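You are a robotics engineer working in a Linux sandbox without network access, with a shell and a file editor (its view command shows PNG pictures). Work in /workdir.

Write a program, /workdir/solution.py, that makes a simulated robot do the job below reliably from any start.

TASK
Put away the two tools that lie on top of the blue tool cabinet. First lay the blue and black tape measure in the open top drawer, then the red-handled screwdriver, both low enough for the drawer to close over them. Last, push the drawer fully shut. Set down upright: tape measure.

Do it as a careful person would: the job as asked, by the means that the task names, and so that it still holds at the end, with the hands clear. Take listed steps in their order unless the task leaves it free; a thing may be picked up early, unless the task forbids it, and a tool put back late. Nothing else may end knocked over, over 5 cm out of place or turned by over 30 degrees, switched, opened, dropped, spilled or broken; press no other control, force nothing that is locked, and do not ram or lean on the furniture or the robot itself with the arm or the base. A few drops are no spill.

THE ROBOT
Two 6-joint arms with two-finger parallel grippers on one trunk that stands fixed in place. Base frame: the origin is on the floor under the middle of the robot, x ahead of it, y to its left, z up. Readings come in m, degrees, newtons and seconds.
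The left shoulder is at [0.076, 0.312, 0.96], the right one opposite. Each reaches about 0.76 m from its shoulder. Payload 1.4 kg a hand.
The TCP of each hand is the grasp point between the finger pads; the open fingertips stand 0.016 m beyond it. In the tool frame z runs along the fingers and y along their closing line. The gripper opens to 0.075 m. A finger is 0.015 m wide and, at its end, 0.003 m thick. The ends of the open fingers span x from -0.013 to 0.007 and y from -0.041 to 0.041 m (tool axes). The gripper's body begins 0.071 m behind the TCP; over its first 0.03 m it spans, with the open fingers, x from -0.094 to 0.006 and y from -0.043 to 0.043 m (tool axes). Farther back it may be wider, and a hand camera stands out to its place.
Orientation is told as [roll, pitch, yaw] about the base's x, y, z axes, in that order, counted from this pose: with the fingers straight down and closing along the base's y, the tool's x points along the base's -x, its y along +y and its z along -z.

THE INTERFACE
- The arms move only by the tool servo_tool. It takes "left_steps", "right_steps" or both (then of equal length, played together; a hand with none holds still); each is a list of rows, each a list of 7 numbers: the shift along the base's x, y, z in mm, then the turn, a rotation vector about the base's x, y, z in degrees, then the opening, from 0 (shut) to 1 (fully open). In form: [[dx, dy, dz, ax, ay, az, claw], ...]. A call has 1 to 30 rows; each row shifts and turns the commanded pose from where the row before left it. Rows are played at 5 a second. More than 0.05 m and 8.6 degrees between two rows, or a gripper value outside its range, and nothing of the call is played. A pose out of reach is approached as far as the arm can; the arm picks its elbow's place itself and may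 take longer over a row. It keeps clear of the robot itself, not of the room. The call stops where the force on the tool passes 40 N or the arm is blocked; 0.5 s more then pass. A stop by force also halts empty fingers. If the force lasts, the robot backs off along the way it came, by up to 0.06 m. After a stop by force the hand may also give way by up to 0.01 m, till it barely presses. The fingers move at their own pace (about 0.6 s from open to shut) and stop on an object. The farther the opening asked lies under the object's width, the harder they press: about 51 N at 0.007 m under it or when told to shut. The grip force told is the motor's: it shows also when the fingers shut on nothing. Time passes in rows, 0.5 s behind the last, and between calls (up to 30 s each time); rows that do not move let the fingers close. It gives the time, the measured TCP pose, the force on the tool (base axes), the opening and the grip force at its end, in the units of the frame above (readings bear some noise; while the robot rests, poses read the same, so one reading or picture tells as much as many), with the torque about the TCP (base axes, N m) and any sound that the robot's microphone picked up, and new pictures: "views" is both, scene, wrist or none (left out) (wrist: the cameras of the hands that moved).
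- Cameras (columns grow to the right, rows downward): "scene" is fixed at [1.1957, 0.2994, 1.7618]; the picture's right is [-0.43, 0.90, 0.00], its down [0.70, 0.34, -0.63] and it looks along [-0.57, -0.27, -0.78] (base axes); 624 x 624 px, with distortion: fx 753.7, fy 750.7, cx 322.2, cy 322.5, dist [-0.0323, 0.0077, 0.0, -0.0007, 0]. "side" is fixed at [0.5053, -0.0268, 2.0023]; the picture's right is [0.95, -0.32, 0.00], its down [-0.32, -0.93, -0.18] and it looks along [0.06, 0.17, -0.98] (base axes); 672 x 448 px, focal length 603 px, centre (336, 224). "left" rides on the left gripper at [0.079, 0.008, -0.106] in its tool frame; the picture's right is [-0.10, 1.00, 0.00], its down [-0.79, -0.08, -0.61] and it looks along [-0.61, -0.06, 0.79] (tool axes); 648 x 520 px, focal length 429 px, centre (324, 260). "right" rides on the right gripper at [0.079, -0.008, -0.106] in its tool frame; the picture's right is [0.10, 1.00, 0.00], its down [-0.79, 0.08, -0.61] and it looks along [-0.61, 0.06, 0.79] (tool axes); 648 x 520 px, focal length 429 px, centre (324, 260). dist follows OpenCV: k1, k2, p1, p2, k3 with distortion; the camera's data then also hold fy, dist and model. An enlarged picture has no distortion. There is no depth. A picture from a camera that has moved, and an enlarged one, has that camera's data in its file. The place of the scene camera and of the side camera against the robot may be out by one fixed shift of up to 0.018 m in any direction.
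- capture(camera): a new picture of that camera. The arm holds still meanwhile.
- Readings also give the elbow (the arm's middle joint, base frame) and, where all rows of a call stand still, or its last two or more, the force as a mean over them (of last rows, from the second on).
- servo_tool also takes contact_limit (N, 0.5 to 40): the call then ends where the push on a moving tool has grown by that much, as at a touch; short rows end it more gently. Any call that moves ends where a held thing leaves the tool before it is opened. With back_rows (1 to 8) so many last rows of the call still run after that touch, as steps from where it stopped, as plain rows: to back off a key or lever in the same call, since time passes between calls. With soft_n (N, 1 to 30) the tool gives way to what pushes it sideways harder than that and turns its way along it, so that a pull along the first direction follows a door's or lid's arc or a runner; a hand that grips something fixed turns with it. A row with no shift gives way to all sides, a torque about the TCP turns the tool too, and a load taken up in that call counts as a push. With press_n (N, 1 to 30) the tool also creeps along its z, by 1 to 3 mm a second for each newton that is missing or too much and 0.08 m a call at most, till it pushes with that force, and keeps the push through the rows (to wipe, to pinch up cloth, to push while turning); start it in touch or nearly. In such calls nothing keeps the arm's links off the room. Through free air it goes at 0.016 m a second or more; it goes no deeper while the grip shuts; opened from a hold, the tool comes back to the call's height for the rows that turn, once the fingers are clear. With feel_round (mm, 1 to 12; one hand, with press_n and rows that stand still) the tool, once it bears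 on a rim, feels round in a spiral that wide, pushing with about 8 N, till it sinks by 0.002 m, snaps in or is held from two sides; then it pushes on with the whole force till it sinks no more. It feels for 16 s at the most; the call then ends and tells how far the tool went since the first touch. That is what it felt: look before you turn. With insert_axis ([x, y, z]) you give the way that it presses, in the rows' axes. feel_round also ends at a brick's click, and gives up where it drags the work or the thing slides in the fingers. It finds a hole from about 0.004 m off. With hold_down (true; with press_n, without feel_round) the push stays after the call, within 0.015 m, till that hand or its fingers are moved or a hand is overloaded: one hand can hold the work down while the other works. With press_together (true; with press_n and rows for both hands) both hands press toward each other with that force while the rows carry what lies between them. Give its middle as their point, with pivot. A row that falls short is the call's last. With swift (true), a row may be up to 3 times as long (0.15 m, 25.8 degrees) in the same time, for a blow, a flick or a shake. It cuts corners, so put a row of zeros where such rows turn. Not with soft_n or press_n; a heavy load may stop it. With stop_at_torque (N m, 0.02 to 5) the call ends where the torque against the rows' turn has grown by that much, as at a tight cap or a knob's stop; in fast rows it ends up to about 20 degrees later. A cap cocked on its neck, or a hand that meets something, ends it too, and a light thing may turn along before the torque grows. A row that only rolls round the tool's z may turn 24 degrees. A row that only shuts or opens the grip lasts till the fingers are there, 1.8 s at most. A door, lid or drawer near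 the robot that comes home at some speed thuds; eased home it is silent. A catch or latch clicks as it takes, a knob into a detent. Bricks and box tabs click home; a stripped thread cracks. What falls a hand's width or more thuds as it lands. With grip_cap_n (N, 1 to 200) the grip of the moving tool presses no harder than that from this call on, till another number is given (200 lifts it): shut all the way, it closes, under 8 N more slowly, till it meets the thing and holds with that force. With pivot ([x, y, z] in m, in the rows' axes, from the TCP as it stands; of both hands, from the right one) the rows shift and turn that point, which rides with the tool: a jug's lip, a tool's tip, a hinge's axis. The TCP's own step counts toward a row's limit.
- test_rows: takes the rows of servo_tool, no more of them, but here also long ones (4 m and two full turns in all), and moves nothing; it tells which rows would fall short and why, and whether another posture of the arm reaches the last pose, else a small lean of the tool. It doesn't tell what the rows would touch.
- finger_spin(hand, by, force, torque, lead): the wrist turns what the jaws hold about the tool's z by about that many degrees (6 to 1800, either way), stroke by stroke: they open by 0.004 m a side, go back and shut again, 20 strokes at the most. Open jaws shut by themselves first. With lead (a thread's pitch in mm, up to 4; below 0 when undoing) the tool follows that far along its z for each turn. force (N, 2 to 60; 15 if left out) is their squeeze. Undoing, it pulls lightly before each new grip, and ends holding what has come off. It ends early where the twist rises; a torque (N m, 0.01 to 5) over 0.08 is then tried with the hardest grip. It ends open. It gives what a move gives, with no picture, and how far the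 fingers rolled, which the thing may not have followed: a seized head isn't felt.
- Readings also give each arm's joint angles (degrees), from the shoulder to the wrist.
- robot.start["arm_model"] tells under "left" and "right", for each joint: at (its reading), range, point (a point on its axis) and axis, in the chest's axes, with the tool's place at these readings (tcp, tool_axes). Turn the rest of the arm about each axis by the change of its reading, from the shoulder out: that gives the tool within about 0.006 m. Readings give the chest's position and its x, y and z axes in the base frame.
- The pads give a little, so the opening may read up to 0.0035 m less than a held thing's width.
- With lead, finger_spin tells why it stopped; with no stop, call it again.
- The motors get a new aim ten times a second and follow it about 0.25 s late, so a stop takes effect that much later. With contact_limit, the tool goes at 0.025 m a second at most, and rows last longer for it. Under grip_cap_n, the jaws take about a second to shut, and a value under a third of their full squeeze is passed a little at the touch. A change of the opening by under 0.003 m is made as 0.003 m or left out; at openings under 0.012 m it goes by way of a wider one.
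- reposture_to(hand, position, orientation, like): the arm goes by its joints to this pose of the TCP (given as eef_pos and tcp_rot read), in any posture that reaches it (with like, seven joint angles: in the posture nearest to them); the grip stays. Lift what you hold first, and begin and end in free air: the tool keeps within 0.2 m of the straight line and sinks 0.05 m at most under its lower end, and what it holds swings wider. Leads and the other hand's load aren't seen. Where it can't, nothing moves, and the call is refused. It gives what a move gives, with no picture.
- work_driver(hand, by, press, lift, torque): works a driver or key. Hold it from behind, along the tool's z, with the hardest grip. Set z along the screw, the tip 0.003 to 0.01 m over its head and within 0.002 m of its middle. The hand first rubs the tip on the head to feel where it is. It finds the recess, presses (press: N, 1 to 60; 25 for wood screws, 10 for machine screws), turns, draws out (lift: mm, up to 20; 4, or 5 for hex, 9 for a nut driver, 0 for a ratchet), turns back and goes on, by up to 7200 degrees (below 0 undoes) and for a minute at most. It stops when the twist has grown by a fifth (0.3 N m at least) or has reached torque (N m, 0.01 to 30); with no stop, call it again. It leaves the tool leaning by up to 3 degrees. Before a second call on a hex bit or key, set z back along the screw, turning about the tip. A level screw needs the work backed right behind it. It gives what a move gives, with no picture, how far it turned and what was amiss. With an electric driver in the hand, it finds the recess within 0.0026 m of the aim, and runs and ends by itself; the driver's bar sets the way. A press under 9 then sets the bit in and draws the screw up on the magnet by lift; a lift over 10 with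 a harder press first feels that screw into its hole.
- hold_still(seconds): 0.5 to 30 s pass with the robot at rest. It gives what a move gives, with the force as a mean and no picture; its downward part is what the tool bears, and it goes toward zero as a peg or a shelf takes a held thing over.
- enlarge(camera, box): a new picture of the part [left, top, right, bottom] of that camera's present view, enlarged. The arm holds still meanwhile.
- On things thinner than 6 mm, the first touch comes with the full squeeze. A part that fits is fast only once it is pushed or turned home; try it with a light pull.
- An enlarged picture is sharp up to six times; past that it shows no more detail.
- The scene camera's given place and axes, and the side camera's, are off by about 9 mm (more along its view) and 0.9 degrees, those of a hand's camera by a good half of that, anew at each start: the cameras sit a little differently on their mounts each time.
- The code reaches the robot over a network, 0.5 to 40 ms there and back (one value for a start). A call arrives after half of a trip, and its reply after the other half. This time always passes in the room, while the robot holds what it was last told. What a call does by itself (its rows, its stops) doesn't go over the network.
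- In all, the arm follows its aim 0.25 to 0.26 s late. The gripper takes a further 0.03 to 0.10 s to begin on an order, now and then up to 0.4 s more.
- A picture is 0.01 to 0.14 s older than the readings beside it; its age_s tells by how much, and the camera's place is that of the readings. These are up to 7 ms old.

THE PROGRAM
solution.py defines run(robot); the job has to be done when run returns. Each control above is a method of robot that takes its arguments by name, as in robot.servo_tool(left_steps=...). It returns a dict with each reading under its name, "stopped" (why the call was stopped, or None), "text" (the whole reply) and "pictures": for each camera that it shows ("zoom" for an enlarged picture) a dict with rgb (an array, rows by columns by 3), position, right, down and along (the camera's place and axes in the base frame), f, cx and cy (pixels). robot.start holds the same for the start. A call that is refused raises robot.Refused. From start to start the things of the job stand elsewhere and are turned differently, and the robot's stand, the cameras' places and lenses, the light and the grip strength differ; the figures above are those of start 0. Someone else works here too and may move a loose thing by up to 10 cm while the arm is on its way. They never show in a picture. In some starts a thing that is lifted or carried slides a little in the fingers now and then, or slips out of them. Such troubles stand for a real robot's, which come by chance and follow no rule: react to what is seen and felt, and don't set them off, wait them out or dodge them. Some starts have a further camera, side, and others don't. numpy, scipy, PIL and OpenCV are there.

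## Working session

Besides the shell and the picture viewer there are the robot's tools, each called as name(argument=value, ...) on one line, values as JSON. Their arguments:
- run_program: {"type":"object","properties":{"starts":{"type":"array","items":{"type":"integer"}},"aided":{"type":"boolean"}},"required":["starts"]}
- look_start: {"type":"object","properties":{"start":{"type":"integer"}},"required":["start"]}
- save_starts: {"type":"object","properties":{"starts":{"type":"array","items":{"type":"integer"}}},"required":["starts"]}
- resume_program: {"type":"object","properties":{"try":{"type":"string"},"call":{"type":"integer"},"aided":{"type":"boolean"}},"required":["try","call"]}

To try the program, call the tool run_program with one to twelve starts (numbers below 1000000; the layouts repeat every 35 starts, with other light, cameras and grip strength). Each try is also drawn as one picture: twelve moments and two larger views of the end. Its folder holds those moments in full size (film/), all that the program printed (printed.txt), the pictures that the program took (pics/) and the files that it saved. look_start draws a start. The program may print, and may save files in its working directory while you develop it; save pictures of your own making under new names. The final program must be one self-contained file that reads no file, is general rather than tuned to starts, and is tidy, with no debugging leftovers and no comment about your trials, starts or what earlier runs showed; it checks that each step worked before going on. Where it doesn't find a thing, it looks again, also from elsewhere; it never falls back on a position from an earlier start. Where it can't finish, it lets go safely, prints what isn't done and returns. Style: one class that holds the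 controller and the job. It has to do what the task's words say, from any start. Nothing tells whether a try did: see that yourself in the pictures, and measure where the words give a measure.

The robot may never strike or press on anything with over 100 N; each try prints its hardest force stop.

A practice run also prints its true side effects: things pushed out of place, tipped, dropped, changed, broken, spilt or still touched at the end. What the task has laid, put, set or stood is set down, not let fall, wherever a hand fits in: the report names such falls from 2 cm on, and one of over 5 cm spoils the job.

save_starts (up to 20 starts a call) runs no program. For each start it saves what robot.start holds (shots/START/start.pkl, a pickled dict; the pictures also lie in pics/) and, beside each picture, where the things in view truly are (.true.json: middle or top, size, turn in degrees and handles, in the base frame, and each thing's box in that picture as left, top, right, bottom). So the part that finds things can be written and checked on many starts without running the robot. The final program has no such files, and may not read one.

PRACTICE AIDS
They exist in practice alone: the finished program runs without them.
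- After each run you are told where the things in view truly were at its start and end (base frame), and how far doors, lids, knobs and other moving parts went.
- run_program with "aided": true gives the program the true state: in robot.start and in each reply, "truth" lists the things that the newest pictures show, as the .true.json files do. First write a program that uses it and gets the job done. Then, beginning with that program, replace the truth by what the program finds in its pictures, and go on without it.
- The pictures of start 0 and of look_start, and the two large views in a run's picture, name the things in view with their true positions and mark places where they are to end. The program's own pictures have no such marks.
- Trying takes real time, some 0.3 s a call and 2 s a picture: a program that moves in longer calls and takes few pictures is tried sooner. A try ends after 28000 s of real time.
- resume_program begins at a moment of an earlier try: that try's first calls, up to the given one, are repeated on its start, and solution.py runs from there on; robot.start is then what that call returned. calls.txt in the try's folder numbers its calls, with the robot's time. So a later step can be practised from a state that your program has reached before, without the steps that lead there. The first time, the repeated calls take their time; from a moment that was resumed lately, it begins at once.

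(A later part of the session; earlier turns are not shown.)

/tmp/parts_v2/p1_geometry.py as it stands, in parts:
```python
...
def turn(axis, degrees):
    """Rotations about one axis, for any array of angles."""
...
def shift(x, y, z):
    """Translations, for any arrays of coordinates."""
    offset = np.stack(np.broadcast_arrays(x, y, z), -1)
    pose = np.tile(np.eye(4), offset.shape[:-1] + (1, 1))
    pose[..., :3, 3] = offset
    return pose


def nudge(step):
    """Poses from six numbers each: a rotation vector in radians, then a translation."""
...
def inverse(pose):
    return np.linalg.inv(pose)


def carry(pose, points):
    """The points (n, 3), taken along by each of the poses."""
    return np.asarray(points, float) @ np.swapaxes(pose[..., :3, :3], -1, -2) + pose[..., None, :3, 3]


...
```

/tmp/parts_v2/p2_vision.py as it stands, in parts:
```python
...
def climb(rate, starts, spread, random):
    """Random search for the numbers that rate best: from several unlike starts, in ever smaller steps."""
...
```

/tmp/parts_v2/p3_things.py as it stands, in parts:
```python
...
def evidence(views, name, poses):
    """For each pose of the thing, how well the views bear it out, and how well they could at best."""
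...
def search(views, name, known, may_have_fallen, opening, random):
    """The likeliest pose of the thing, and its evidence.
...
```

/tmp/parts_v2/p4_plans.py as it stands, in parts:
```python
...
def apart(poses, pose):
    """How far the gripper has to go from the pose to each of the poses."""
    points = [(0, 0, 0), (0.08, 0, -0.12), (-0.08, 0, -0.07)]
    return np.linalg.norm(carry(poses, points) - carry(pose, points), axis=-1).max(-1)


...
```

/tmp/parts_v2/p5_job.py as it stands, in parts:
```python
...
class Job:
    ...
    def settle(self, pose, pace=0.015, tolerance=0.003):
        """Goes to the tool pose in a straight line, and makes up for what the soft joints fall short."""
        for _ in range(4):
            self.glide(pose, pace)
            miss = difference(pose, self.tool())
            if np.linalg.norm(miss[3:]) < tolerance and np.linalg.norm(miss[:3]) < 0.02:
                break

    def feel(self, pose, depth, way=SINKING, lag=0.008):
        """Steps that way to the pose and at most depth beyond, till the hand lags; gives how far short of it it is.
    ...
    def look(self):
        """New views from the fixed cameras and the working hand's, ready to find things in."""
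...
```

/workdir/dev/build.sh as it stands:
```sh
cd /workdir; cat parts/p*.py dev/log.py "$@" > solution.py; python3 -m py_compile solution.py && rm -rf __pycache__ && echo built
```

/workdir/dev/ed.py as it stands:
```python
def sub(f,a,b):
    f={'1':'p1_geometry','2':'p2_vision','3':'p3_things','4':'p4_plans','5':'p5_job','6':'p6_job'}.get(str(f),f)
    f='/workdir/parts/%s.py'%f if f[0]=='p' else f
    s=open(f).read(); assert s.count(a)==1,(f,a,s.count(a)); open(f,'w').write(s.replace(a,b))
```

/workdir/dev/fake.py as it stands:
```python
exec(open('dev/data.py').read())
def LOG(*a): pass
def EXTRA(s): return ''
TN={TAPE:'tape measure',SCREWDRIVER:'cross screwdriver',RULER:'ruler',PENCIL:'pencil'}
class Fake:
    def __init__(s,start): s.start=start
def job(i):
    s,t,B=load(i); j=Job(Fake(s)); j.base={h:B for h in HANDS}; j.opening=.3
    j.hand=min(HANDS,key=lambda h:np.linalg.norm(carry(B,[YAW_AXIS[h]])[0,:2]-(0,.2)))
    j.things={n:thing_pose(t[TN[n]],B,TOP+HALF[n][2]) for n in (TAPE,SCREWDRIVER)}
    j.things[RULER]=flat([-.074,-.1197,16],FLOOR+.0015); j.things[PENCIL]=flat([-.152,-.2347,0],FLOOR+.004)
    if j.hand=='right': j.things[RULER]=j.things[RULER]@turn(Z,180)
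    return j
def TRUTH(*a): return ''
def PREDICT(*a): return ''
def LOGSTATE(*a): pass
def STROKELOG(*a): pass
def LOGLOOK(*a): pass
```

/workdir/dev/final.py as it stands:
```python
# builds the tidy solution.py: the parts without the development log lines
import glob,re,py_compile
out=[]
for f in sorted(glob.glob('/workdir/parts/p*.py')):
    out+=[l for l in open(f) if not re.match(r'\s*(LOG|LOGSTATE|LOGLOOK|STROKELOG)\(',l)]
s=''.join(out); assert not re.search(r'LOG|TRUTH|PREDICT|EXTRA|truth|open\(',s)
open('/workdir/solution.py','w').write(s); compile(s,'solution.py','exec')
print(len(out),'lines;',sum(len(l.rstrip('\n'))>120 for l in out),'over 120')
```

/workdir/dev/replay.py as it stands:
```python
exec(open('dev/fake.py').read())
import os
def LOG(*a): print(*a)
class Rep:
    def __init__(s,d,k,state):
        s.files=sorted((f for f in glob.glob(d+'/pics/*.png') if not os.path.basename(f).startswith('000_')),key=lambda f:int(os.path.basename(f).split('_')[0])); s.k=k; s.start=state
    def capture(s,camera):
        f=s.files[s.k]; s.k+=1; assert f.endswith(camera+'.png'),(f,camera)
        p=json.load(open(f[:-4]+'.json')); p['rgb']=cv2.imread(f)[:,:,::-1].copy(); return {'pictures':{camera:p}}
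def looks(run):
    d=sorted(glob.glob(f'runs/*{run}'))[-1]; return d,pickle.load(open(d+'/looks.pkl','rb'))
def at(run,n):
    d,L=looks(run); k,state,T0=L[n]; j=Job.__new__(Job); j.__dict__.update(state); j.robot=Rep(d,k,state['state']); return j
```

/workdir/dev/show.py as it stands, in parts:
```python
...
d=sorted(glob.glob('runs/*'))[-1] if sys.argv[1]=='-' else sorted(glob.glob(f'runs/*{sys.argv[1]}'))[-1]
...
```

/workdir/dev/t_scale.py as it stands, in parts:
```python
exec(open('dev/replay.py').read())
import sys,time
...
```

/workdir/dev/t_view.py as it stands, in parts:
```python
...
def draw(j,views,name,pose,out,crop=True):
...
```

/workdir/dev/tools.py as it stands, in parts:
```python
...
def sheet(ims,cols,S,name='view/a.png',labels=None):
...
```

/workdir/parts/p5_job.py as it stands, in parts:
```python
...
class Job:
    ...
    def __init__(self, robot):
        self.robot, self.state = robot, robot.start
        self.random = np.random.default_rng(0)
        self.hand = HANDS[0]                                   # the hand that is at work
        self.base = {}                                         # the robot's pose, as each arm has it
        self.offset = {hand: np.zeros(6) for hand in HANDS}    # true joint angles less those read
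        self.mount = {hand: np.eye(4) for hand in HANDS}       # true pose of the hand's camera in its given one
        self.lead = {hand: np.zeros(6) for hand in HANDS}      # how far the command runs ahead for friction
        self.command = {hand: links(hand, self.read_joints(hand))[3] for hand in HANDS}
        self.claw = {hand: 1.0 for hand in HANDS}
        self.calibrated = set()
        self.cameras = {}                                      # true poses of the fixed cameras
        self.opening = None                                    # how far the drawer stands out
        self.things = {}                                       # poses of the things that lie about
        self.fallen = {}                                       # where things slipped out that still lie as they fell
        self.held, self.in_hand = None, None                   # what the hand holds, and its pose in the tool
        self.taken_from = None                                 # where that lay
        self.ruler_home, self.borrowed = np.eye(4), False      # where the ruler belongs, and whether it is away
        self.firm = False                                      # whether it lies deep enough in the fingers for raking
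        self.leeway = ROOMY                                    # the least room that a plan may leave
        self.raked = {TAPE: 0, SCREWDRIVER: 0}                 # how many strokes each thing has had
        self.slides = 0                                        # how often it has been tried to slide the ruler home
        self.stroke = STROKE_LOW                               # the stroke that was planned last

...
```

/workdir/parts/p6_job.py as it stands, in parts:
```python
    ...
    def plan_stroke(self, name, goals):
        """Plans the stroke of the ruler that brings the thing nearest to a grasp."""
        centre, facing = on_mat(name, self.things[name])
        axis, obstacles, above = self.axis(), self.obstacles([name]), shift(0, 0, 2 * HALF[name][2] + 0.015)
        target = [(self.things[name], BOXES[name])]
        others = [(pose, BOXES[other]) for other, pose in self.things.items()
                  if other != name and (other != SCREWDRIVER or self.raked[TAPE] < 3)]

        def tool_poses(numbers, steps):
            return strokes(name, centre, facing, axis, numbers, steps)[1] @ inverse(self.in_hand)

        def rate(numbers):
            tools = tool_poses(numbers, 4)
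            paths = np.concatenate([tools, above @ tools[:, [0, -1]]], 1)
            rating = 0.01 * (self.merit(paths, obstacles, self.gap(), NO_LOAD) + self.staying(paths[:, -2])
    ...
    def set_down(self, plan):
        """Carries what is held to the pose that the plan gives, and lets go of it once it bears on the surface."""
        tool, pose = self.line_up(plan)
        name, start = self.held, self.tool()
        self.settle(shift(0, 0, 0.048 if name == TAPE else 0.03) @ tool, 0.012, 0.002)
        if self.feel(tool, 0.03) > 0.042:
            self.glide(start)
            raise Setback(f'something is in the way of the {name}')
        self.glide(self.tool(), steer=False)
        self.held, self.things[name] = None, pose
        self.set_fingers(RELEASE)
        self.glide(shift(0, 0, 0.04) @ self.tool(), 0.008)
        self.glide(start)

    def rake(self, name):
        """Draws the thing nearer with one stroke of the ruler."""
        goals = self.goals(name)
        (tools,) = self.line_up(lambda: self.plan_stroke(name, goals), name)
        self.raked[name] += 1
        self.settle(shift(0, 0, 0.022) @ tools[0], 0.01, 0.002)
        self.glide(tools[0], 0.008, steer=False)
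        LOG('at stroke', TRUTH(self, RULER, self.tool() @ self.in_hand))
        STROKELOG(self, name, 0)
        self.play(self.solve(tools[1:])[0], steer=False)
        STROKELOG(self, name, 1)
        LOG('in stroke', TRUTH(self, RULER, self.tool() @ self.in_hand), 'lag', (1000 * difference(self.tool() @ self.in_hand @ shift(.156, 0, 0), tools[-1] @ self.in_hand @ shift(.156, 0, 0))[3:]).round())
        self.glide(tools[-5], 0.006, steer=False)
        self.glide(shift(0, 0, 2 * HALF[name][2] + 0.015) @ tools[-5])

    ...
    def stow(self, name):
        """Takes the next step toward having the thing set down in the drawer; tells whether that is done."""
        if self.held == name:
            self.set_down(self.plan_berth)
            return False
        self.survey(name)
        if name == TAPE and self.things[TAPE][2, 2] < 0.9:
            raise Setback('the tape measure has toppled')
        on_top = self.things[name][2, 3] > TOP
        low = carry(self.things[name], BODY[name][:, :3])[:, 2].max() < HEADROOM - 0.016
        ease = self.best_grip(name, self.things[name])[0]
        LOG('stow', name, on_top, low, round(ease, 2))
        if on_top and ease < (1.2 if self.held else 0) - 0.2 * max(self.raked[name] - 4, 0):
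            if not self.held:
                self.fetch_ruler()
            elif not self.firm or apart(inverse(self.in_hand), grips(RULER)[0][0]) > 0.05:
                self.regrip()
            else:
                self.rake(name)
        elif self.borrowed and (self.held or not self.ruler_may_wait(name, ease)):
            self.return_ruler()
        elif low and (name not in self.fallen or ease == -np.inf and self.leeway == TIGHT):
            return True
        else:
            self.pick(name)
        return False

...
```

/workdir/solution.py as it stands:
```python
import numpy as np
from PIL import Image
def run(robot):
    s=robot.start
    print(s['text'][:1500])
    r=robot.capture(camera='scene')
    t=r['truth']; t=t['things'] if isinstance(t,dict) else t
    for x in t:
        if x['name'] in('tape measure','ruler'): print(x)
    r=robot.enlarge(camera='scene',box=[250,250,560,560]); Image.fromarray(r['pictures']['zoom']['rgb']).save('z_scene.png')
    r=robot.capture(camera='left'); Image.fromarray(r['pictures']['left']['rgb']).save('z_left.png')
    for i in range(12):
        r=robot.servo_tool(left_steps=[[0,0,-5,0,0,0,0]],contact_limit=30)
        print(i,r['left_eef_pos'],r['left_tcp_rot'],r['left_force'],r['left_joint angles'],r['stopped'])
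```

```bash
cd /workdir && python3 - <<'E'
import glob,re
import numpy as np
for f in sorted(glob.glob('runs/*/log.txt')):
    if int(f.split('/')[1][:3])<22: continue
    a=[];b=[];c=[]
    for l in open(f):
        m=re.search(r'foot (\S+)',l)
        if l.startswith('at stroke') and m: a.append(round(1000*(float(m.group(1))-.96)))
        if l.startswith('in stroke') and m:
            b.append(round(1000*(float(m.group(1))-.96))); c.append(int(float(re.search(r'lag \[(.*?)\]',l).group(1).split()[2])))
    if a: print(f.split('/')[1],' '.join('%d/%d(%d)'%x for x in zip(a,b,c)))
E
grep -n "FRICTION" parts/p1_geometry.py; python3 dev/show.py 037_start46 2 336 360 | grep -v -E "^[0-9]+ spot|look" | cut -c1-170
```

```text
022_start37 0/0(2)
022_start38 0/0(6) 2/1(1)
022_start39 0/0(13)
022_start43 0/0(5) 2/0(-3) 4/4(16) 16/26(26) 5/4(4) 1/2(4) 0/1(7) 5/1(-2) 0/0(10)
022_start44 0/0(9) 0/0(8) 9/25(18)
022_start45 2/1(-4) 0/0(5) 1/1(0) 1/6(8) 2/0(1)
022_start50 0/0(3) 12/0(4) 0/0(-3) 1/3(-2) 0/0(6)
025_start70 0/0(10) 0/0(4)
025_start81 0/0(2) 0/2(-2) 7/13(15) 5/9(16) 0/28(31) 14/29(33) 3/12(13) 4/11(11) 0/13(13) 8/15(15) 0/0(6) 0/0(2) 0/0(4)
025_start83 14/0(1) 4/9(7) 0/9(14)
025_start85 0/0(6) 0/0(5) 0/0(15) 0/0(7) 0/0(4) 0/0(4) 0/0(2)
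025_start86 0/0(8)
027_start1058 0/0(-1) 0/5(6) 5/0(5) 0/2(13) 0/0(10) 0/0(12) 0/0(8) 0/2(2)
027_start350004 0/0(14)
027_start35003 0/0(12) 0/5(12)
027_start3502 2/0(-2)
028_start117 1/4(-3) 0/0(3) 0/0(6) 0/0(8) 0/0(14)
028_start14009 0/0(12) 0/0(13) 0/0(1)
028_start700005 0/0(17) 0/0(3)
028_start70010 4/7(3) 0/0(6) 3/10(5) 0/0(2) 0/0(3)
028_start7007 0/0(4)
032_start30 0/0(0) 0/0(3) 0/0(6)
032_start34 4/1(7) 0/0(7) 0/0(6) 24/3(2) 4/0(1) 0/7(6) 8/2(10) 5/0(7) 0/0(8) 0/0(-2)
033_start104 0/0(13) 0/0(13) 0/0(13) 23/3(-4) 5/0(-2) 5/0(11) 2/1(9) 0/0(5) 3/2(0)
033_start135 4/4(2) 0/0(4) 1/9(5)
033_start65 0/0(-1) 0/0(3)
033_start69 0/0(8) 0/0(8) 0/0(3) 23/4(-3) 8/0(3) 12/0(3) 5/0(0) 0/0(2)
035_start139 0/0(4) 0/0(7) 0/3(9) 19/3(-4) 15/5(2) 8/0(9) 3/0(2) 0/0(4) 0/0(4)
037_start46 3/1(-4) 7/15(5) 3/0(7) 1/11(20) 11/27(27) 6/12(12) 8/13(12) 7/7(13) 9/7(12) 8/10(9) 10/10(10) 7/1(5) 0/0(8) 1/0(7) 19/15(16) 8/12(13) 10/12(11) 7/7(7) 0/0(10) 2/0(2)
109:FRICTION = np.array([0.22, 0.5, 0.47, 0.33, 0.27, 0.32])  # by how much each joint trails its command
runs/037_start46
 play 3 tcp [0.0836 -0.1074 1.0495] err [-2 0.3 0.8] F [-6.7, 2.7, -3.3] gap 0.0329 336s
336 inspect 4687 [0.45 0.67] [-0.9 1.5 0.3 0.8 1 5.3] TRUE [0.146 0.023 1.032] yaw 63 tilt 85 f0.9980 | e [-5 2 -1] yaw 1
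336 stow sd True False -inf
336 stroke [16.043 0.034 8.506 0.15 24.288 4.653 0.189] [-0.485] predict (0.170 0.154 -13) (0.173 0.161 -42)
 play 5 tcp [0.0986 -0.1387 1.0636] err [-1 -0.2 10.2] F [-9.8, 4.0, -0.7] gap 0.0329 340s
 play 1 tcp [0.0995 -0.1396 1.0623] err [-0.2 -1.1 8.9] F [6.3, -3.3, 1.1] gap 0.0329 340s
 play 1 tcp [0.0987 -0.1373 1.052] err [-1 1.2 -1.4] F [-1.2, 0.7, 1.2] gap 0.0329 341s
341 inspect 4366 [0.6 0.72] [0 0.8 0.3 -2.2 0.1 4.9] TRUE [0.196 -0.029 1.038] yaw 47 tilt 90 f1.0080 | e [3 4 -1] yaw -1
341 stroke [16.38 0.03 5.963 0.15 26.265 5.204 9.662] [-0.47] predict (0.174 0.161 -5) (0.174 0.161 -36)
 play 3 tcp [0.0979 -0.1473 1.0407] err [0.3 -1.3 -13.9] F [2.8, -0.3, -1.7] gap 0.0329 344s
 play 1 tcp [0.0979 -0.1458 1.0568] err [0.3 0.1 2.2] F [8.8, -4.7, -0.8] gap 0.0329 345s
 play 3 tcp [0.0975 -0.1439 1.0246] err [-0.1 2 -6] F [-4.8, 1.3, -1.4] gap 0.0329 346s
 play 1 tcp [0.0985 -0.1474 1.0278] err [0.8 -1.5 -2.8] F [5.3, -3.0, -0.6] gap 0.0329 347s
 play 1 tcp [0.0974 -0.144 1.0299] err [-0.2 1.9 -0.7] F [10.7, -5.7, -0.6] gap 0.0329 348s
 play 1 tcp [0.098 -0.1479 1.0302] err [0.4 -1.9 -0.4] F [7.8, -3.0, -1.3] gap 0.0329 349s
 play 3 tcp [0.0969 -0.1454 1.0148] err [-0.7 0.6 6.2] F [4.3, -2.6, 2.4] gap 0.0329 350s
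350 at stroke TRUE [0.192 -0.034 1.001] yaw 48 tilt 81 f0.9710 | e [2 2 -1] yaw -1
 play 31 tcp [0.0991 -0.1243 1.0221] err [-0.3 -3.7 19] F [-11.8, 7.9, -2.3] gap 0.0329 356s
 play 31 tcp [0.0999 -0.1246 1.0214] err [0.5 -4 18.2] F [-8.3, 4.4, 0.9] gap 0.0329 357s
357 in stroke TRUE [0.139 0.018 1.013] yaw 73 tilt 81 f0.9870 | e [0 2 -3] yaw -0 lag [5 -4 27]
 play 4 tcp [0.0974 -0.1236 1.018] err [-0.3 3.5 14.9] F [11.7, -8.0, -1.3] gap 0.0329 358s
 play 3 tcp [0.0985 -0.1284 1.0571] err [0.8 -1.2 8] F [0.7, -0.3, -2.9] gap 0.0329 360s
360 inspect 4968 [0.46 0.7] [-0.9 -0.6 0 -3.3 0.3 -0.7] TRUE [0.144 0.013 1.044] yaw 71 tilt 80 f1.0150 | e [-4 4 -2] yaw -0
360 stow sd True False -inf
360 stroke [19.541 0.027 4.68 0.15 24.155 5.308 8.266] [-0.495] predict (0.161 0.144 -90) (0.170 0.167 -46)
```

```bash
cd /workdir && export OMP_NUM_THREADS=1 OPENBLAS_NUM_THREADS=1 && cat > dev/t_hang.py <<'E'
exec(open('dev/replay.py').read())
import sys
def LOG(*a): pass
ims=[]; lab=[]
def insp(j,views):
    tool, scale = j.tool(), np.r_[np.radians((1, 10, 1)), 0.012, 0.002, 0.012]
    possible = evidence(views, TAPE, (tool @ j.in_hand)[None])[1][0]
    def pose(steps): return tool @ shift(*(steps*scale)[...,3:].T) @ j.in_hand @ nudge(steps*scale*np.repeat((1,0),3))
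    def rate(steps):
        prior = np.log1p(steps ** 2).sum(1) + 0.3 * (steps[:, [0, 2, 4]] ** 2).sum(1)
        return evidence(views, TAPE, pose(steps))[0] - 0.012 * possible * prior
    starts = j.random.normal(size=(1500, 6)) * (1, 2, 1, 1.3, 1, 1.3) * np.linspace(0, 1.5, 1500)[:, None]
    best = climb(rate, starts, np.full(6, 0.4), j.random)
    return pose(best[None])[0], best*scale, rate(np.array([0*best,best]))/possible, possible
for run in sys.argv[1:]:
    d,L=looks(run); ns=[n for n,(k,st,T0) in enumerate(L) if st['held']==TAPE]
    for n in ns[-1:]:
        j=at(run,n); V=j.look(); nominal=j.tool()@j.in_hand; est,st,r,p=insp(j,V)
        f=j.tool()[:3,2]*(1,1,0); f/=np.linalg.norm(f); dd=est[:3,3]-nominal[:3,3]
        print(run,n,'tool tilt %.0f'%np.degrees(np.arccos(-j.tool()[2,2])),'ahead %.0f down %.0f'%(1000*dd@f,-1000*dd[2]),'nose-down %.0f'%np.degrees(np.arcsin(est[:3,2]@f)),r.round(2),round(p))
        v=V[-1]; im=draw(v,carry(est,MARKS[TAPE][MARKS[TAPE][:,7]>0][:,:3])); ims.append(im[:400,124:524]); lab.append(run[4:])
sheet(ims[:18],6,250,labels=lab)
E
python3 dev/t_hang.py 033_start65 020_start13 027_start700005 022_start50 027_start35003 032_start34 025_start81 022_start43 027_start3502 033_start104 028_start117 037_start46; grep -n "def sheet" -A8 dev/*.py | head -14
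```

```text
033_start65 4 tool tilt 54 ahead -8 down 37 nose-down 23 [-1.29  2.5 ] 149
020_start13 2 tool tilt 25 ahead -17 down 14 nose-down -16 [-1.37  1.93] 340
027_start700005 2 tool tilt 54 ahead -11 down 34 nose-down 4 [-1.54  2.35] 265
022_start50 14 tool tilt 50 ahead -1 down -1 nose-down 5 [0.38 0.89] 372
027_start35003 2 tool tilt 44 ahead -9 down 26 nose-down 7 [-1.4  2.4] 335
032_start34 41 tool tilt 50 ahead -4 down 4 nose-down 8 [-0.07  0.78] 246
025_start81 19 tool tilt 55 ahead 1 down 21 nose-down -6 [-0.28  1.25] 435
022_start43 16 tool tilt 50 ahead 0 down 8 nose-down -4 [0.25 1.1 ] 452
027_start3502 17 tool tilt 56 ahead 9 down -3 nose-down 0 [0.17 1.14] 495
033_start104 28 tool tilt 55 ahead 2 down 7 nose-down -2 [0.09 0.66] 583
028_start117 19 tool tilt 50 ahead 13 down -5 nose-down 12 [-0.51  0.31] 248
037_start46 19 tool tilt 55 ahead 17 down -37 nose-down 21 [-0.14  0.31] 323
dev/tools.py:17:def sheet(ims,cols,S,name='view/a.png',labels=None):
dev/tools.py-18-    out=[]
dev/tools.py-19-    for i,im in enumerate(ims):
dev/tools.py-20-        h,w=im.shape[:2]; k=S/max(h,w); im=cv2.resize(im,(int(w*k),int(h*k)),interpolation=cv2.INTER_AREA)
dev/tools.py-21-        c=np.zeros((S,S,3),np.uint8); c[:im.shape[0],:im.shape[1]]=im
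dev/tools.py-22-        if labels: cv2.putText(c,str(labels[i]),(4,16),0,.5,(0,255,0),1)
dev/tools.py-23-        out.append(c)
dev/tools.py-24-    while len(out)%cols: out.append(out[0]*0)
dev/tools.py-25-    cv2.imwrite(name,np.vstack([np.hstack(out[j:j+cols]) for j in range(0,len(out),cols)]))
```

```bash
cd /workdir && python3 - <<'E'
exec(open('/workdir/dev/ed.py').read())
sub(6,"""        self.settle(shift(0, 0, 0.048 if name == TAPE else 0.03) @ tool, 0.012, 0.002)
        if self.feel(tool, 0.03) > 0.042:
""","""        slack = 0.06 if name == TAPE else 0.03  # it may have slid down in the fingers
        self.settle(shift(0, 0, slack) @ tool, 0.012, 0.002)
        if self.feel(tool, 0.03) > max(slack, 0.042):
""")
sub(6,'''        """Draws the thing nearer with one stroke of the ruler."""''','''        """Draws the thing nearer with one stroke of the ruler, aimed lower if the last ones have not moved it."""''')
sub(6,"""        self.raked[name] += 1
""","""        misses = sum(apart(before, self.things[name]) < 0.02 for before in self.raked[name][-3:])
        self.raked[name].append(self.things[name])
        tools = shift(0, 0, -0.006 * misses) @ tools
        LOG('misses', misses)
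""")
sub(6,"self.raked[TAPE] < 3","len(self.raked[TAPE]) < 3")
sub(6,"max(self.raked[name] - 4, 0)","max(len(self.raked[name]) - 4, 0)")
sub(5,"self.raked = {TAPE: 0, SCREWDRIVER: 0}                 # how many strokes each thing has had","self.raked = {TAPE: [], SCREWDRIVER: []}               # where each thing lay before each stroke")
E
grep -n "raked" parts/*.py; bash dev/build.sh
```

```text
parts/p5_job.py:31:        self.raked = {TAPE: [], SCREWDRIVER: []}               # where each thing lay before each stroke
parts/p6_job.py:232:                  if other != name and (other != SCREWDRIVER or len(self.raked[TAPE]) < 3)]
parts/p6_job.py:366:        misses = sum(apart(before, self.things[name]) < 0.02 for before in self.raked[name][-3:])
parts/p6_job.py:367:        self.raked[name].append(self.things[name])
parts/p6_job.py:472:        if on_top and ease < (1.2 if self.held else 0) - 0.2 * max(len(self.raked[name]) - 4, 0):
built
```

run_program(starts=[46,81], aided=true)

```text
start 46: the program ran to its end; ended at 627 s after 529 calls; force stops 0; side effects: none; picture: runs/039_start46/film.png
truly, at the start (base frame, m): tape measure middle [0.809, 0.25, 0.993], turned 119.0 degrees; top tool cabinet drawer inside top [0.672, 0.036, 0.852], turned -45.0 degrees; cross screwdriver middle [0.967, 0.047, 0.975], turned -103.0 degrees; top tool cabinet drawer middle [0.609, -0.027, 0.872], slid to 0.3 (shut 0.0, open 0.375); pencil middle [0.454, 0.032, 0.856], turned -45.0 degrees; ruler middle [0.59, 0.058, 0.854], turned -29.0 degrees
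truly, at the end (base frame, m): tape measure middle [0.741, 0.411, 0.886], turned -46.0 degrees; cross screwdriver middle [0.815, 0.202, 0.867], turned -36.0 degrees; top tool cabinet drawer middle [0.821, 0.185, 0.872], slid to -0.0 (shut 0.0, open 0.375); pencil middle [0.667, 0.245, 0.856], turned -45.0 degrees; ruler middle [0.807, 0.259, 0.854], turned -32.0 degrees; second tool cabinet drawer middle [0.821, 0.185, 0.779], slid to 0.0 (shut 0.0, open 0.375); third tool cabinet drawer middle [0.821, 0.185, 0.685], slid to 0.0 (shut 0.0, open 0.375)
truly, parts that move: top tool cabinet drawer slides from 0 (shut) to 375 (open) mm: 300 at the start, -0 to 300 on the way, -0 at the end; third tool cabinet drawer slides from 0 (shut) to 375 (open) mm: 0 at the start, 0 to 0 on the way, 0 at the end; fourth tool cabinet drawer slides from 0 (shut) to 375 (open) mm: 0 at the start, 0 to 0 on the way, 0 at the end; second tool cabinet drawer slides from 0 (shut) to 375 (open) mm: 0 at the start, 0 to 0 on the way, 0 at the end
Both tools are in the drawer, and it is shut.

start 81: the program ran to its end; ended at 767 s after 637 calls; force stops 0; side effects: none; picture: runs/039_start81/film.png
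truly, at the start (base frame, m): tape measure middle [0.809, 0.25, 0.993], turned 119.0 degrees; top tool cabinet drawer inside top [0.672, 0.036, 0.852], turned -45.0 degrees; cross screwdriver middle [0.967, 0.047, 0.975], turned -103.0 degrees; top tool cabinet drawer middle [0.609, -0.027, 0.872], slid to 0.3 (shut 0.0, open 0.375); pencil middle [0.454, 0.032, 0.856], turned -45.0 degrees; hex key middle [0.623, 0.232, 0.855], turned -40.0 degrees; ruler middle [0.59, 0.058, 0.854], turned -29.0 degrees
truly, at the end (base frame, m): tape measure middle [0.746, 0.406, 0.886], turned -45.0 degrees; cross screwdriver middle [0.813, 0.219, 0.867], turned -33.0 degrees; top tool cabinet drawer middle [0.821, 0.185, 0.872], slid to -0.0 (shut 0.0, open 0.375); ruler middle [0.81, 0.266, 0.854], turned -30.0 degrees; second tool cabinet drawer middle [0.821, 0.185, 0.779], slid to 0.0 (shut 0.0, open 0.375); third tool cabinet drawer middle [0.821, 0.185, 0.685], slid to 0.0 (shut 0.0, open 0.375)
truly, parts that move: top tool cabinet drawer slides from 0 (shut) to 375 (open) mm: 300 at the start, -0 to 300 on the way, -0 at the end; second tool cabinet drawer slides from 0 (shut) to 375 (open) mm: 0 at the start, 0 to 0 on the way, 0 at the end; third tool cabinet drawer slides from 0 (shut) to 375 (open) mm: 0 at the start, 0 to 0 on the way, 0 at the end; fourth tool cabinet drawer slides from 0 (shut) to 375 (open) mm: 0 at the start, 0 to 0 on the way, 0 at the end
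Both tools are in the drawer, and it is shut.
```

```bash
cd /workdir && cat > dev/t_lags.py <<'E'
import glob,re,sys
for f in sorted(glob.glob(f'runs/{sys.argv[1]}*/log.txt')):
    out=[]
    for l in open(f):
        m=re.search(r'foot (\S+)',l)
        if l.startswith('misses'): out.append(' m'+l.split()[1]+':')
        if l.startswith('picked'): out.append(' <'+l.split()[1]+'>')
        if l.startswith('at stroke') and m: out.append('%d/'%round(1000*(float(m.group(1))-.96)))
        if l.startswith('in stroke') and m:
            out.append('%d(%d)'%(round(1000*(float(m.group(1))-.96)),int(float(re.search(r'lag \[(.*?)\]',l).group(1).split()[2]))))
    print(f.split('/')[1],''.join(out))
E
python3 dev/t_lags.py 039; python3 dev/show.py 039_start81 0 | grep -E "spot (sd|tape)|misses|SETB|touch|picked" | cut -c1-110
```

```text
039_start46  <ruler> <ruler> m0:3/5(-3) <ruler> m0:0/0(1) <tape> <ruler> <ruler> m0:7/13(12) m1:5/0(7) m0:0/0(19) m0:5/0(1) m0:0/0(5) m0:4/8(7) m0:3/0(1) m0:3/1(-1) <screwdriver>
039_start81  <ruler> <ruler> m0:0/1(1) m0:0/6(7) m0:6/0(0) m0:6/5(2) <tape> <ruler> <ruler> m0:8/19(17) m1:6/13(16) m2:6/12(24) m3:5/12(33) m3:5/10(29) m3:3/0(22) m0:0/0(3) m0:0/0(8) m0:0/0(4) <ruler> m0:0/0(9) m0:0/0(9) m0:13/5(0) <screwdriver>
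40 spot tape True 618 0.68 [-0.057 0.166 165.274 0.96 0 -0]  e [-2 -1 1] yaw 1
40 spot sd True 1819 0.82 [0.199 0.135 -58.099 0.96 0 -0]  e [-2 0 1] yaw -0
56 touch 0.0019 lag 0.0097 [3.7 0.5 1.9]
57 picked ruler TRUE [-0.072 -0.125 0.854] yaw 17 tilt 0 f0.8520 | e [8 -2 7] yaw -1
77 touch -0.0005 lag 0.0112 [4 5.1 -0.5]
91 picked ruler TRUE [-0.288 0.089 0.968] yaw 92 tilt 2 f0.9600 | e [-1 2 -1] yaw -1
107 misses 0
123 spot tape True 610 0.9 [-0.157 0.162 74.16 0.96 0 -0]  e [0 2 1] yaw -1
130 misses 0
142 spot tape True 449 1.09 [-0.246 0.15 89.089 0.96 0 -0]  e [2 2 1] yaw -5
160 misses 0
171 spot tape True 537 0.77 [-0.236 0.094 100.447 0.96 0 -0]  e [0 4 1] yaw -3
188 misses 0
199 spot tape True 682 1.04 [-0.265 0.093 82.06 0.96 0 0]  e [2 4 1] yaw -5
217 touch 0.0023 lag 0.0122 [6.1 3 2.3]
240 picked tape TRUE [-0.264 0.089 0.993] yaw 84 tilt 0 f0.9600 | e [-2 5 -2] yaw -1
266 touch 0.0014 lag 0.0127 [4.6 0.7 1.4]
272 spot tape True 471 0.96 [-0.212 -0.07 9.756 0.852 0 0]  e [-3 -1 -0] yaw 9
288 touch 0.0016 lag 0.0103 [4.5 0.8 1.6]
289 picked ruler TRUE [-0.066 -0.125 0.854] yaw 16 tilt 0 f0.8520 | e [9 0 7] yaw -0
310 touch -0.0027 lag 0.0126 [3.1 6.5 -2.7]
324 picked ruler TRUE [-0.29 0.104 0.968] yaw 92 tilt 2 f0.9600 | e [-1 2 -3] yaw -0
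341 misses 0
364 misses 1
384 misses 2
406 misses 3
435 misses 3
457 misses 3
469 spot sd True 1406 0.98 [0.142 0.185 -27.91 0.96 0 0]  e [-1 2 0] yaw 1
486 misses 0
497 spot sd True 1522 0.97 [0.137 0.142 12.307 0.96 0 -0]  e [0 0 1] yaw 0
514 misses 0
527 spot sd True 1247 0.8 [0.067 0.189 9.802 0.96 0 -0]  e [-1 -3 1] yaw -1
535 misses 0
547 spot sd True 1416 0.99 [-0.003 0.233 42.165 0.956 0.341 0]  e [-1 2 -3] yaw 0
568 touch -0.0044 lag 0.0117 [2.3 3.3 -4.4]
585 picked ruler TRUE [-0.247 0.094 0.968] yaw 91 tilt 2 f0.9600 | e [0 -1 -1] yaw -1
600 misses 0
613 spot sd True 1012 0.98 [-0.092 0.234 47.309 0.96 0 0]  e [0 -2 0] yaw -1
620 misses 0
632 spot sd True 1015 0.91 [-0.164 0.223 34.277 0.96 0 -0]  e [1 -1 0] yaw -1
652 misses 0
664 spot sd True 1320 0.84 [-0.177 0.133 72.926 0.96 0 0]  e [-2 1 0] yaw -0
684 touch 0.0016 lag 0.0116 [8.3 2.9 1.6]
709 picked sd TRUE [-0.175 0.133 0.975] yaw 76 tilt 22 f0.9540 | e [-1 -5 2] yaw -1
731 touch 0.0158 lag 0.0205 [13.9 4.9 15.8]
736 spot sd True 1199 0.71 [-0.035 -0.155 11.361 0.852 0 0]  e [-5 -3 1] yaw 0
764 touch -0.0068 lag 0.0158 [-2.2 6.8 0.5]
```

```bash
cd /workdir && python3 dev/show.py 039_start81 2 376 470 | grep -v -E "^[0-9]+ spot|look|stow" | cut -c1-150; ls runs/039_start81/film
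```

```text
runs/039_start81
 play 2 tcp [0.1106 -0.1156 1.0002] err [1.3 -0.2 7.7] F [7.5, -4.4, 0.3] gap 0.0329 376s
 play 3 tcp [0.11 -0.1145 1.0287] err [0.6 0.9 -9.9] F [9.3, -4.8, -2.7] gap 0.0329 377s
377 inspect 3526 [0.07 0.58] [0 0.3 0.6 6.5 -0.4 5.6] TRUE [0.156 0.018 1.016] yaw 70 tilt 88 f0.9890 | e [2 2 2] yaw -0
377 stroke [20.282 0.009 -12.772 0.138 19.713 4.902 1.492] [-0.474] predict (0.196 0.157 -5) (0.129 0.199 -32)
 play 6 tcp [0.1065 -0.1583 1.0529] err [0.4 0.9 -0.1] F [-11.1, 5.5, -2.0] gap 0.0329 381s
 play 1 tcp [0.1068 -0.1603 1.0506] err [0.7 -1.1 -2.4] F [15.3, -8.2, -0.9] gap 0.0329 382s
382 inspect 3682 [0.36 0.55] [0 -0.1 -0.3 -2.3 0.1 -2.1] TRUE [0.19 -0.046 1.034] yaw 51 tilt 88 f1.0040 | e [2 0 3] yaw 0
382 stroke [20.14 0.005 -11.868 0.138 19.764 4.57 2.292] [-0.468] predict (0.194 0.156 -8) (0.129 0.200 -34)
 play 1 tcp [0.1066 -0.1628 1.0495] err [0.3 0.2 -2.2] F [15.5, -7.7, -1.4] gap 0.0329 384s
384 misses 2
 play 4 tcp [0.1042 -0.1638 1.0216] err [-2.1 -0.7 6] F [9.6, -4.8, -0.2] gap 0.0329 386s
 play 1 tcp [0.106 -0.1629 1.0236] err [-0.3 0.2 7.9] F [-10.6, 5.5, 1.2] gap 0.0329 387s
 play 1 tcp [0.1063 -0.1641 1.0169] err [-0.1 -1.1 1.2] F [3.5, -0.6, 1.1] gap 0.0329 387s
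 play 3 tcp [0.1058 -0.1623 0.9993] err [-0.5 0.8 5.6] F [5.4, -3.2, 1.6] gap 0.0329 388s
388 at stroke TRUE [0.19 -0.047 0.991] yaw 51 tilt 87 f0.9660 | e [2 -1 -1] yaw 0
 play 28 tcp [0.1104 -0.1079 1.0016] err [0.9 -3.7 15.9] F [-8.8, 3.1, 0.9] gap 0.0329 395s
395 in stroke TRUE [0.157 0.024 0.995] yaw 69 tilt 89 f0.9720 | e [-1 4 -1] yaw 1 lag [7 -5 24]
 play 3 tcp [0.108 -0.1108 1.0008] err [-0.1 3.8 13.5] F [6.8, -4.2, -0.9] gap 0.0329 396s
 play 3 tcp [0.1086 -0.1143 1.0216] err [0.5 0.2 -11.7] F [0.3, 1.0, -3.0] gap 0.0329 397s
397 inspect 3536 [0.47 0.58] [-0.1 -0.3 0.5 -0.7 -0.7 2.1] TRUE [0.156 0.021 1.008] yaw 68 tilt 86 f0.9800 | e [2 1 3] yaw 1
397 stroke [23.715 0.001 -14.384 0.138 16.575 4.912 2.436] [-0.479] predict (0.193 0.158 -4) (0.125 0.198 -32)
 play 6 tcp [0.1202 -0.1703 1.0625] err [-0.3 1.3 10.1] F [-11.3, 6.8, -1.6] gap 0.0329 401s
 play 1 tcp [0.1208 -0.1715 1.0487] err [0.3 0.2 -3.8] F [4.1, -1.8, 0.8] gap 0.0329 402s
402 inspect 3605 [0.43 0.56] [-0.3 0.6 0.1 -0.2 -0.6 -3.8] TRUE [0.197 -0.052 1.033] yaw 54 tilt 87 f1.0040 | e [2 -1 4] yaw -0
402 stroke [18.976 0.014 -11.331 0.137 18.664 5.061 8.011] [-0.486] predict (0.174 0.140 -100) (0.127 0.204 -36)
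 play 2 tcp [0.1082 -0.1573 1.0613] err [-0.6 -0.7 9.9] F [-11.2, 4.9, -2.4] gap 0.0329 404s
 play 1 tcp [0.1084 -0.1556 1.0565] err [-0.5 1 5.1] F [3.6, -3.0, 1.2] gap 0.0329 405s
 play 1 tcp [0.109 -0.1589 1.0499] err [0.2 -2.3 -1.5] F [-8.7, 4.3, 0.2] gap 0.0329 406s
406 misses 3
 play 5 tcp [0.11 -0.155 1.0049] err [1.1 1.5 -4.5] F [3.2, -2.2, 1.8] gap 0.0329 408s
 play 1 tcp [0.1099 -0.1559 1.0059] err [1.1 0.6 -3.5] F [2.6, -1.9, -0.8] gap 0.0329 408s
 play 1 tcp [0.1083 -0.1581 1.0073] err [-0.6 -1.6 -2.1] F [10.3, -4.4, -1.1] gap 0.0329 409s
 play 1 tcp [0.108 -0.1555 1.0138] err [-0.8 1 4.4] F [-11.5, 5.1, -0.5] gap 0.0329 410s
 play 4 tcp [0.1086 -0.1585 0.9987] err [-0.2 -2 11.3] F [1.6, 0.4, 3.1] gap 0.0329 411s
411 at stroke TRUE [0.195 -0.046 0.991] yaw 50 tilt 83 f0.9650 | e [1 0 -0] yaw -0
 play 28 tcp [0.109 -0.1001 0.9991] err [1.8 -4.3 20.5] F [-10.6, 4.2, 0.5] gap 0.0329 417s
417 in stroke TRUE [0.161 0.03 0.994] yaw 67 tilt 84 f0.9720 | e [-2 4 -0] yaw 0 lag [9 -6 33]
 play 4 tcp [0.1082 -0.104 0.9982] err [1.6 2.3 17.9] F [14.1, -7.8, -0.7] gap 0.0329 419s
 play 2 tcp [0.1066 -0.1078 1.0139] err [0 -1.5 -12.4] F [8.6, -3.4, -2.9] gap 0.0329 420s
420 inspect 3676 [0.45 0.55] [0.3 -0.7 0.1 0.1 0.2 4.1] TRUE [0.159 0.023 0.999] yaw 66 tilt 82 f0.9700 | e [3 4 3] yaw 0
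420 stroke [21.886 0.01 -13.935 0.14 17.597 4.944 7.063] [-0.477] predict (0.195 0.159 -2) (0.126 0.198 -32)
 play 6 tcp [0.1161 -0.1645 1.0593] err [-0.1 0 7.5] F [-11.8, 5.9, -0.4] gap 0.0329 424s
 play 1 tcp [0.1171 -0.1639 1.0499] err [0.9 0.7 -1.9] F [10.8, -5.5, 1.7] gap 0.0329 424s
424 inspect 3500 [0.26 0.53] [-0.1 0.8 -0.6 -1.3 -0.7 -6.4] TRUE [0.196 -0.046 1.034] yaw 53 tilt 83 f1.0030 | e [1 -1 4] yaw -1
424 stroke [12.473 -0.01 -19.603 0.145 16.196 6.822 13.253] [-0.519] predict (0.136 0.201 -13) (0.116 0.209 -16)
 play 6 tcp [0.0621 -0.1642 1.0516] err [0.1 0.5 -9.3] F [14.7, -7.0, 0.8] gap 0.0329 428s
 play 1 tcp [0.062 -0.1629 1.0555] err [0 1.8 -5.4] F [-0.7, -0.9, -3.3] gap 0.0329 429s
429 inspect 3732 [0.32 0.54] [0 -0.7 -0.2 5 0.3 4.4] TRUE [0.161 -0.063 1.036] yaw 43 tilt 76 f1.0020 | e [1 0 3] yaw 1
429 stroke [10.319 0.022 -13.241 0.135 18.86 6.047 12.681] [-0.496] predict (0.120 0.209 -27) (0.120 0.209 -27)
 play 3 tcp [0.0704 -0.1357 1.0688] err [0.2 -1.8 13.8] F [-13.1, 4.8, -1.4] gap 0.0329 432s
 play 1 tcp [0.0696 -0.1343 1.0461] err [-0.6 -0.4 -8.9] F [-0.1, -0.6, -2.5] gap 0.0329 433s
 play 1 tcp [0.0694 -0.1331 1.0483] err [-0.8 0.8 -6.7] F [-2.7, 1.3, -1.5] gap 0.0329 434s
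 play 1 tcp [0.07 -0.1348 1.0708] err [-0.3 -0.9 15.9] F [-6.9, 2.1, -1.7] gap 0.0329 435s
435 misses 3
 play 6 tcp [0.0717 -0.1332 1.0068] err [1.4 0.7 -6.2] F [9.5, -4.0, 1.2] gap 0.0329 436s
 play 1 tcp [0.0696 -0.1331 1.0099] err [-0.6 0.8 -3] F [-7.5, 1.5, -1.9] gap 0.0329 437s
 play 1 tcp [0.0705 -0.1351 1.0125] err [0.3 -1.2 -0.5] F [9.2, -3.3, -1.5] gap 0.0329 438s
 play 3 tcp [0.0715 -0.1341 1.0005] err [1.3 -0.2 9.5] F [12.1, -4.4, -0.3] gap 0.0329 439s
439 at stroke TRUE [0.174 -0.037 0.991] yaw 41 tilt 77 f0.9650 | e [2 -2 1] yaw 0
 play 28 tcp [0.0824 -0.0733 1.0022] err [-0.1 0.6 18.8] F [-10.7, 3.5, -0.1] gap 0.0329 445s
445 in stroke TRUE [0.151 0.049 0.995] yaw 59 tilt 78 f0.9700 | e [1 1 -1] yaw 1 lag [2 0 29]
 play 4 tcp [0.0809 -0.0823 1.0007] err [1.3 1.8 17.2] F [-6.0, 1.5, -1.8] gap 0.0329 447s
 play 2 tcp [0.0792 -0.0845 1.0374] err [-0.4 -0.4 7.9] F [-11.2, 4.2, -3.1] gap 0.0329 448s
448 inspect 4178 [0.37 0.55] [0.7 -0.1 -0.2 -4.3 -0.1 0.8] TRUE [0.15 0.039 1.026] yaw 57 tilt 77 f0.9960 | e [3 1 0] yaw 0
448 stroke [10.685 0.021 -14.964 0.136 19.187 5.961 11.712] [-0.489] predict (0.118 0.209 -25) (0.118 0.209 -25)
 play 5 tcp [0.0685 -0.1367 1.0461] err [0.8 1.2 -8.4] F [11.8, -3.8, -0.3] gap 0.0329 452s
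 play 1 tcp [0.0676 -0.1378 1.055] err [-0.1 0.1 0.5] F [13.3, -4.4, 0.6] gap 0.0329 453s
453 inspect 3447 [0.43 0.57] [0 0.7 -0.2 1.5 0.1 -4.3] TRUE [0.169 -0.039 1.039] yaw 41 tilt 77 f1.0080 | e [0 -2 3] yaw -0
453 stroke [8.389 0.027 -11.877 0.143 23.263 6.641 5.077] [-0.501] predict (0.114 0.213 -24) (0.114 0.213 -24)
 play 2 tcp [0.0639 -0.1245 1.068] err [-1.3 0.6 10.5] F [-3.9, 0.8, 0.4] gap 0.0329 456s
 play 1 tcp [0.0644 -0.1258 1.0615] err [-0.8 -0.7 4.1] F [0.2, -0.9, 2.4] gap 0.0329 457s
 play 1 tcp [0.0646 -0.1244 1.0592] err [-0.6 0.7 1.8] F [-7.8, 2.7, -1.5] gap 0.0329 457s
457 misses 3
 play 5 tcp [0.0655 -0.128 1.0131] err [0.3 -2.9 -2.3] F [0.9, -0.1, 2.7] gap 0.0329 459s
 play 1 tcp [0.0645 -0.1245 1.0138] err [-0.7 0.6 -1.6] F [-15.7, 4.8, -0.7] gap 0.0329 460s
 play 3 tcp [0.0669 -0.1255 1.0057] err [1.8 -0.4 12.3] F [6.7, -2.1, 1.6] gap 0.0329 461s
461 at stroke TRUE [0.178 -0.037 0.993] yaw 36 tilt 85 f0.9630 | e [-7 6 2] yaw 4
 play 29 tcp [0.0961 -0.0772 0.999] err [3.3 -7.4 12.2] F [-16.7, 6.4, 1.5] gap 0.0329 467s
467 in stroke TRUE [0.172 0.041 0.988] yaw 56 tilt 86 f0.9600 | e [-13 8 1] yaw 5 lag [12 -11 22]
 play 3 tcp [0.0906 -0.078 0.9979] err [3.2 1.8 11.1] F [9.9, -4.7, 0.4] gap 0.0329 468s
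 play 3 tcp [0.0897 -0.0788 1.0205] err [2.4 1 -12.2] F [-3.0, 1.0, -3.5] gap 0.0329 469s
469 inspect 3679 [-0.37 0.56] [0.2 4.4 -0.1 1.9 0.4 5.6] TRUE [0.166 0.039 1] yaw 55 tilt 84 f0.9640 | e [4 1 3] yaw 0
469 stroke [-21.117 0.054 21.502 0.15 15.985 7.054 12.159] [-0.269] predict (0.139 0.124 9) (0.135 0.124 8)
00_0s.png
01_72s.png
02_165s.png
03_274s.png
04_353s.png
05_424s.png
06_527s.png
07_558s.png
08_595s.png
09_648s.png
10_691s.png
11_767s.png
```

```bash
cd /workdir && grep -n "^RIM\|RIM =\|RIM," parts/p1_geometry.py parts/p2_vision.py | head -3; python3 - <<'E'
exec(open('/workdir/dev/ed.py').read())
sub(6,"""        tools = shift(0, 0, -0.006 * misses) @ tools
""","""        dip = turn(Z, -2 * misses * np.sign((tools[0] @ self.in_hand)[Z, Y]))
        tools = tools @ self.in_hand @ dip @ inverse(self.in_hand)
""")
sub(6,"with one stroke of the ruler, aimed lower if the last ones have not moved it.","with one stroke of the ruler, whose far end dips lower after strokes that missed.")
E
bash dev/build.sh
```

```text
parts/p1_geometry.py:199:TOP, RIM, FLOOR, HEADROOM = 0.96, 0.967, 0.852, 0.9285
built
```

run_program(starts=[81,116], aided=true)

```text
start 81: the program ran to its end; ended at 638 s after 547 calls; force stops 0; side effects: none; picture: runs/040_start81/film.png
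truly, at the start (base frame, m): tape measure middle [0.809, 0.25, 0.993], turned 119.0 degrees; top tool cabinet drawer inside top [0.672, 0.036, 0.852], turned -45.0 degrees; cross screwdriver middle [0.967, 0.047, 0.975], turned -103.0 degrees; top tool cabinet drawer middle [0.609, -0.027, 0.872], slid to 0.3 (shut 0.0, open 0.375); pencil middle [0.454, 0.032, 0.856], turned -45.0 degrees; hex key middle [0.623, 0.232, 0.855], turned -40.0 degrees; ruler middle [0.59, 0.058, 0.854], turned -29.0 degrees
truly, at the end (base frame, m): tape measure middle [0.792, 0.186, 0.886], turned -46.0 degrees; cross screwdriver middle [0.763, 0.332, 0.867], turned -51.0 degrees; top tool cabinet drawer middle [0.821, 0.185, 0.872], slid to -0.0 (shut 0.0, open 0.375); pencil middle [0.666, 0.244, 0.856], turned -45.0 degrees; ruler middle [0.81, 0.267, 0.854], turned -34.0 degrees; second tool cabinet drawer middle [0.821, 0.185, 0.779], slid to 0.0 (shut 0.0, open 0.375); third tool cabinet drawer middle [0.821, 0.185, 0.685], slid to 0.0 (shut 0.0, open 0.375)
truly, parts that move: top tool cabinet drawer slides from 0 (shut) to 375 (open) mm: 300 at the start, -0 to 300 on the way, -0 at the end; second tool cabinet drawer slides from 0 (shut) to 375 (open) mm: 0 at the start, 0 to 0 on the way, 0 at the end; third tool cabinet drawer slides from 0 (shut) to 375 (open) mm: 0 at the start, 0 to 0 on the way, 0 at the end; fourth tool cabinet drawer slides from 0 (shut) to 375 (open) mm: 0 at the start, 0 to 0 on the way, 0 at the end
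Trying again, as the ruler has slipped out of the fingers.
Trying again, as the ruler has slipped out of the fingers.
Both tools are in the drawer, and it is shut.

start 116: the program ran to its end; ended at 562 s after 464 calls; force stops 0; side effects: none; picture: runs/040_start116/film.png
truly, at the start (base frame, m): tape measure middle [0.809, 0.25, 0.993], turned 119.0 degrees; top tool cabinet drawer inside top [0.672, 0.036, 0.852], turned -45.0 degrees; cross screwdriver middle [0.967, 0.047, 0.975], turned -103.0 degrees; top tool cabinet drawer middle [0.609, -0.027, 0.872], slid to 0.3 (shut 0.0, open 0.375); pencil middle [0.454, 0.032, 0.856], turned -45.0 degrees; hex key middle [0.623, 0.232, 0.855], turned -40.0 degrees; ruler middle [0.59, 0.058, 0.854], turned -29.0 degrees
truly, at the end (base frame, m): tape measure middle [0.788, 0.19, 0.886], turned -46.0 degrees; cross screwdriver middle [0.771, 0.339, 0.868], turned -44.0 degrees; top tool cabinet drawer middle [0.821, 0.185, 0.872], slid to -0.0 (shut 0.0, open 0.375); pencil middle [0.668, 0.246, 0.856], turned -45.0 degrees; ruler middle [0.808, 0.272, 0.854], turned -29.0 degrees; second tool cabinet drawer middle [0.821, 0.185, 0.779], slid to 0.0 (shut 0.0, open 0.375); third tool cabinet drawer middle [0.821, 0.185, 0.685], slid to 0.0 (shut 0.0, open 0.375); hex key middle [0.836, 0.445, 0.855], turned -41.0 degrees; fourth tool cabinet drawer middle [0.821, 0.185, 0.592], slid to 0.0 (shut 0.0, open 0.375)
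truly, parts that move: top tool cabinet drawer slides from 0 (shut) to 375 (open) mm: 300 at the start, -0 to 300 on the way, -0 at the end; third tool cabinet drawer slides from 0 (shut) to 375 (open) mm: 0 at the start, 0 to 0 on the way, 0 at the end; fourth tool cabinet drawer slides from 0 (shut) to 375 (open) mm: 0 at the start, 0 to 0 on the way, 0 at the end; second tool cabinet drawer slides from 0 (shut) to 375 (open) mm: 0 at the start, 0 to 0 on the way, 0 at the end
Both tools are in the drawer, and it is shut.
```

```bash
cd /workdir && python3 dev/t_lags.py 040; python3 dev/final.py && python3 -m pyflakes solution.py 2>/dev/null; grep -n "LOG\|TRUTH\|PREDICT" solution.py; cp solution.py /tmp/final_v3.py; rm -rf /tmp/parts_v3; cp -r parts /tmp/parts_v3
```

```text
040_start116  <ruler> <ruler> m0:0/0(5) m0:0/7(4) <tape> <ruler> <ruler> m0:13/13(19) m0:0/0(8) m0:0/0(2) m0:0/0(8) m0:0/0(6) m0:0/0(4) m0:0/2(6) <screwdriver>
040_start81  <ruler> <ruler> <ruler> <ruler> m0:0/1(5) m0:0/5(1) <tape> <ruler> <ruler> m0:10/12(19) m0:8/0(2) m0:0/0(5) m0:0/0(10) m0:0/0(5) <ruler> m0:0/0(7) m0:1/0(3) <screwdriver>
1847 lines; 0 over 120
```

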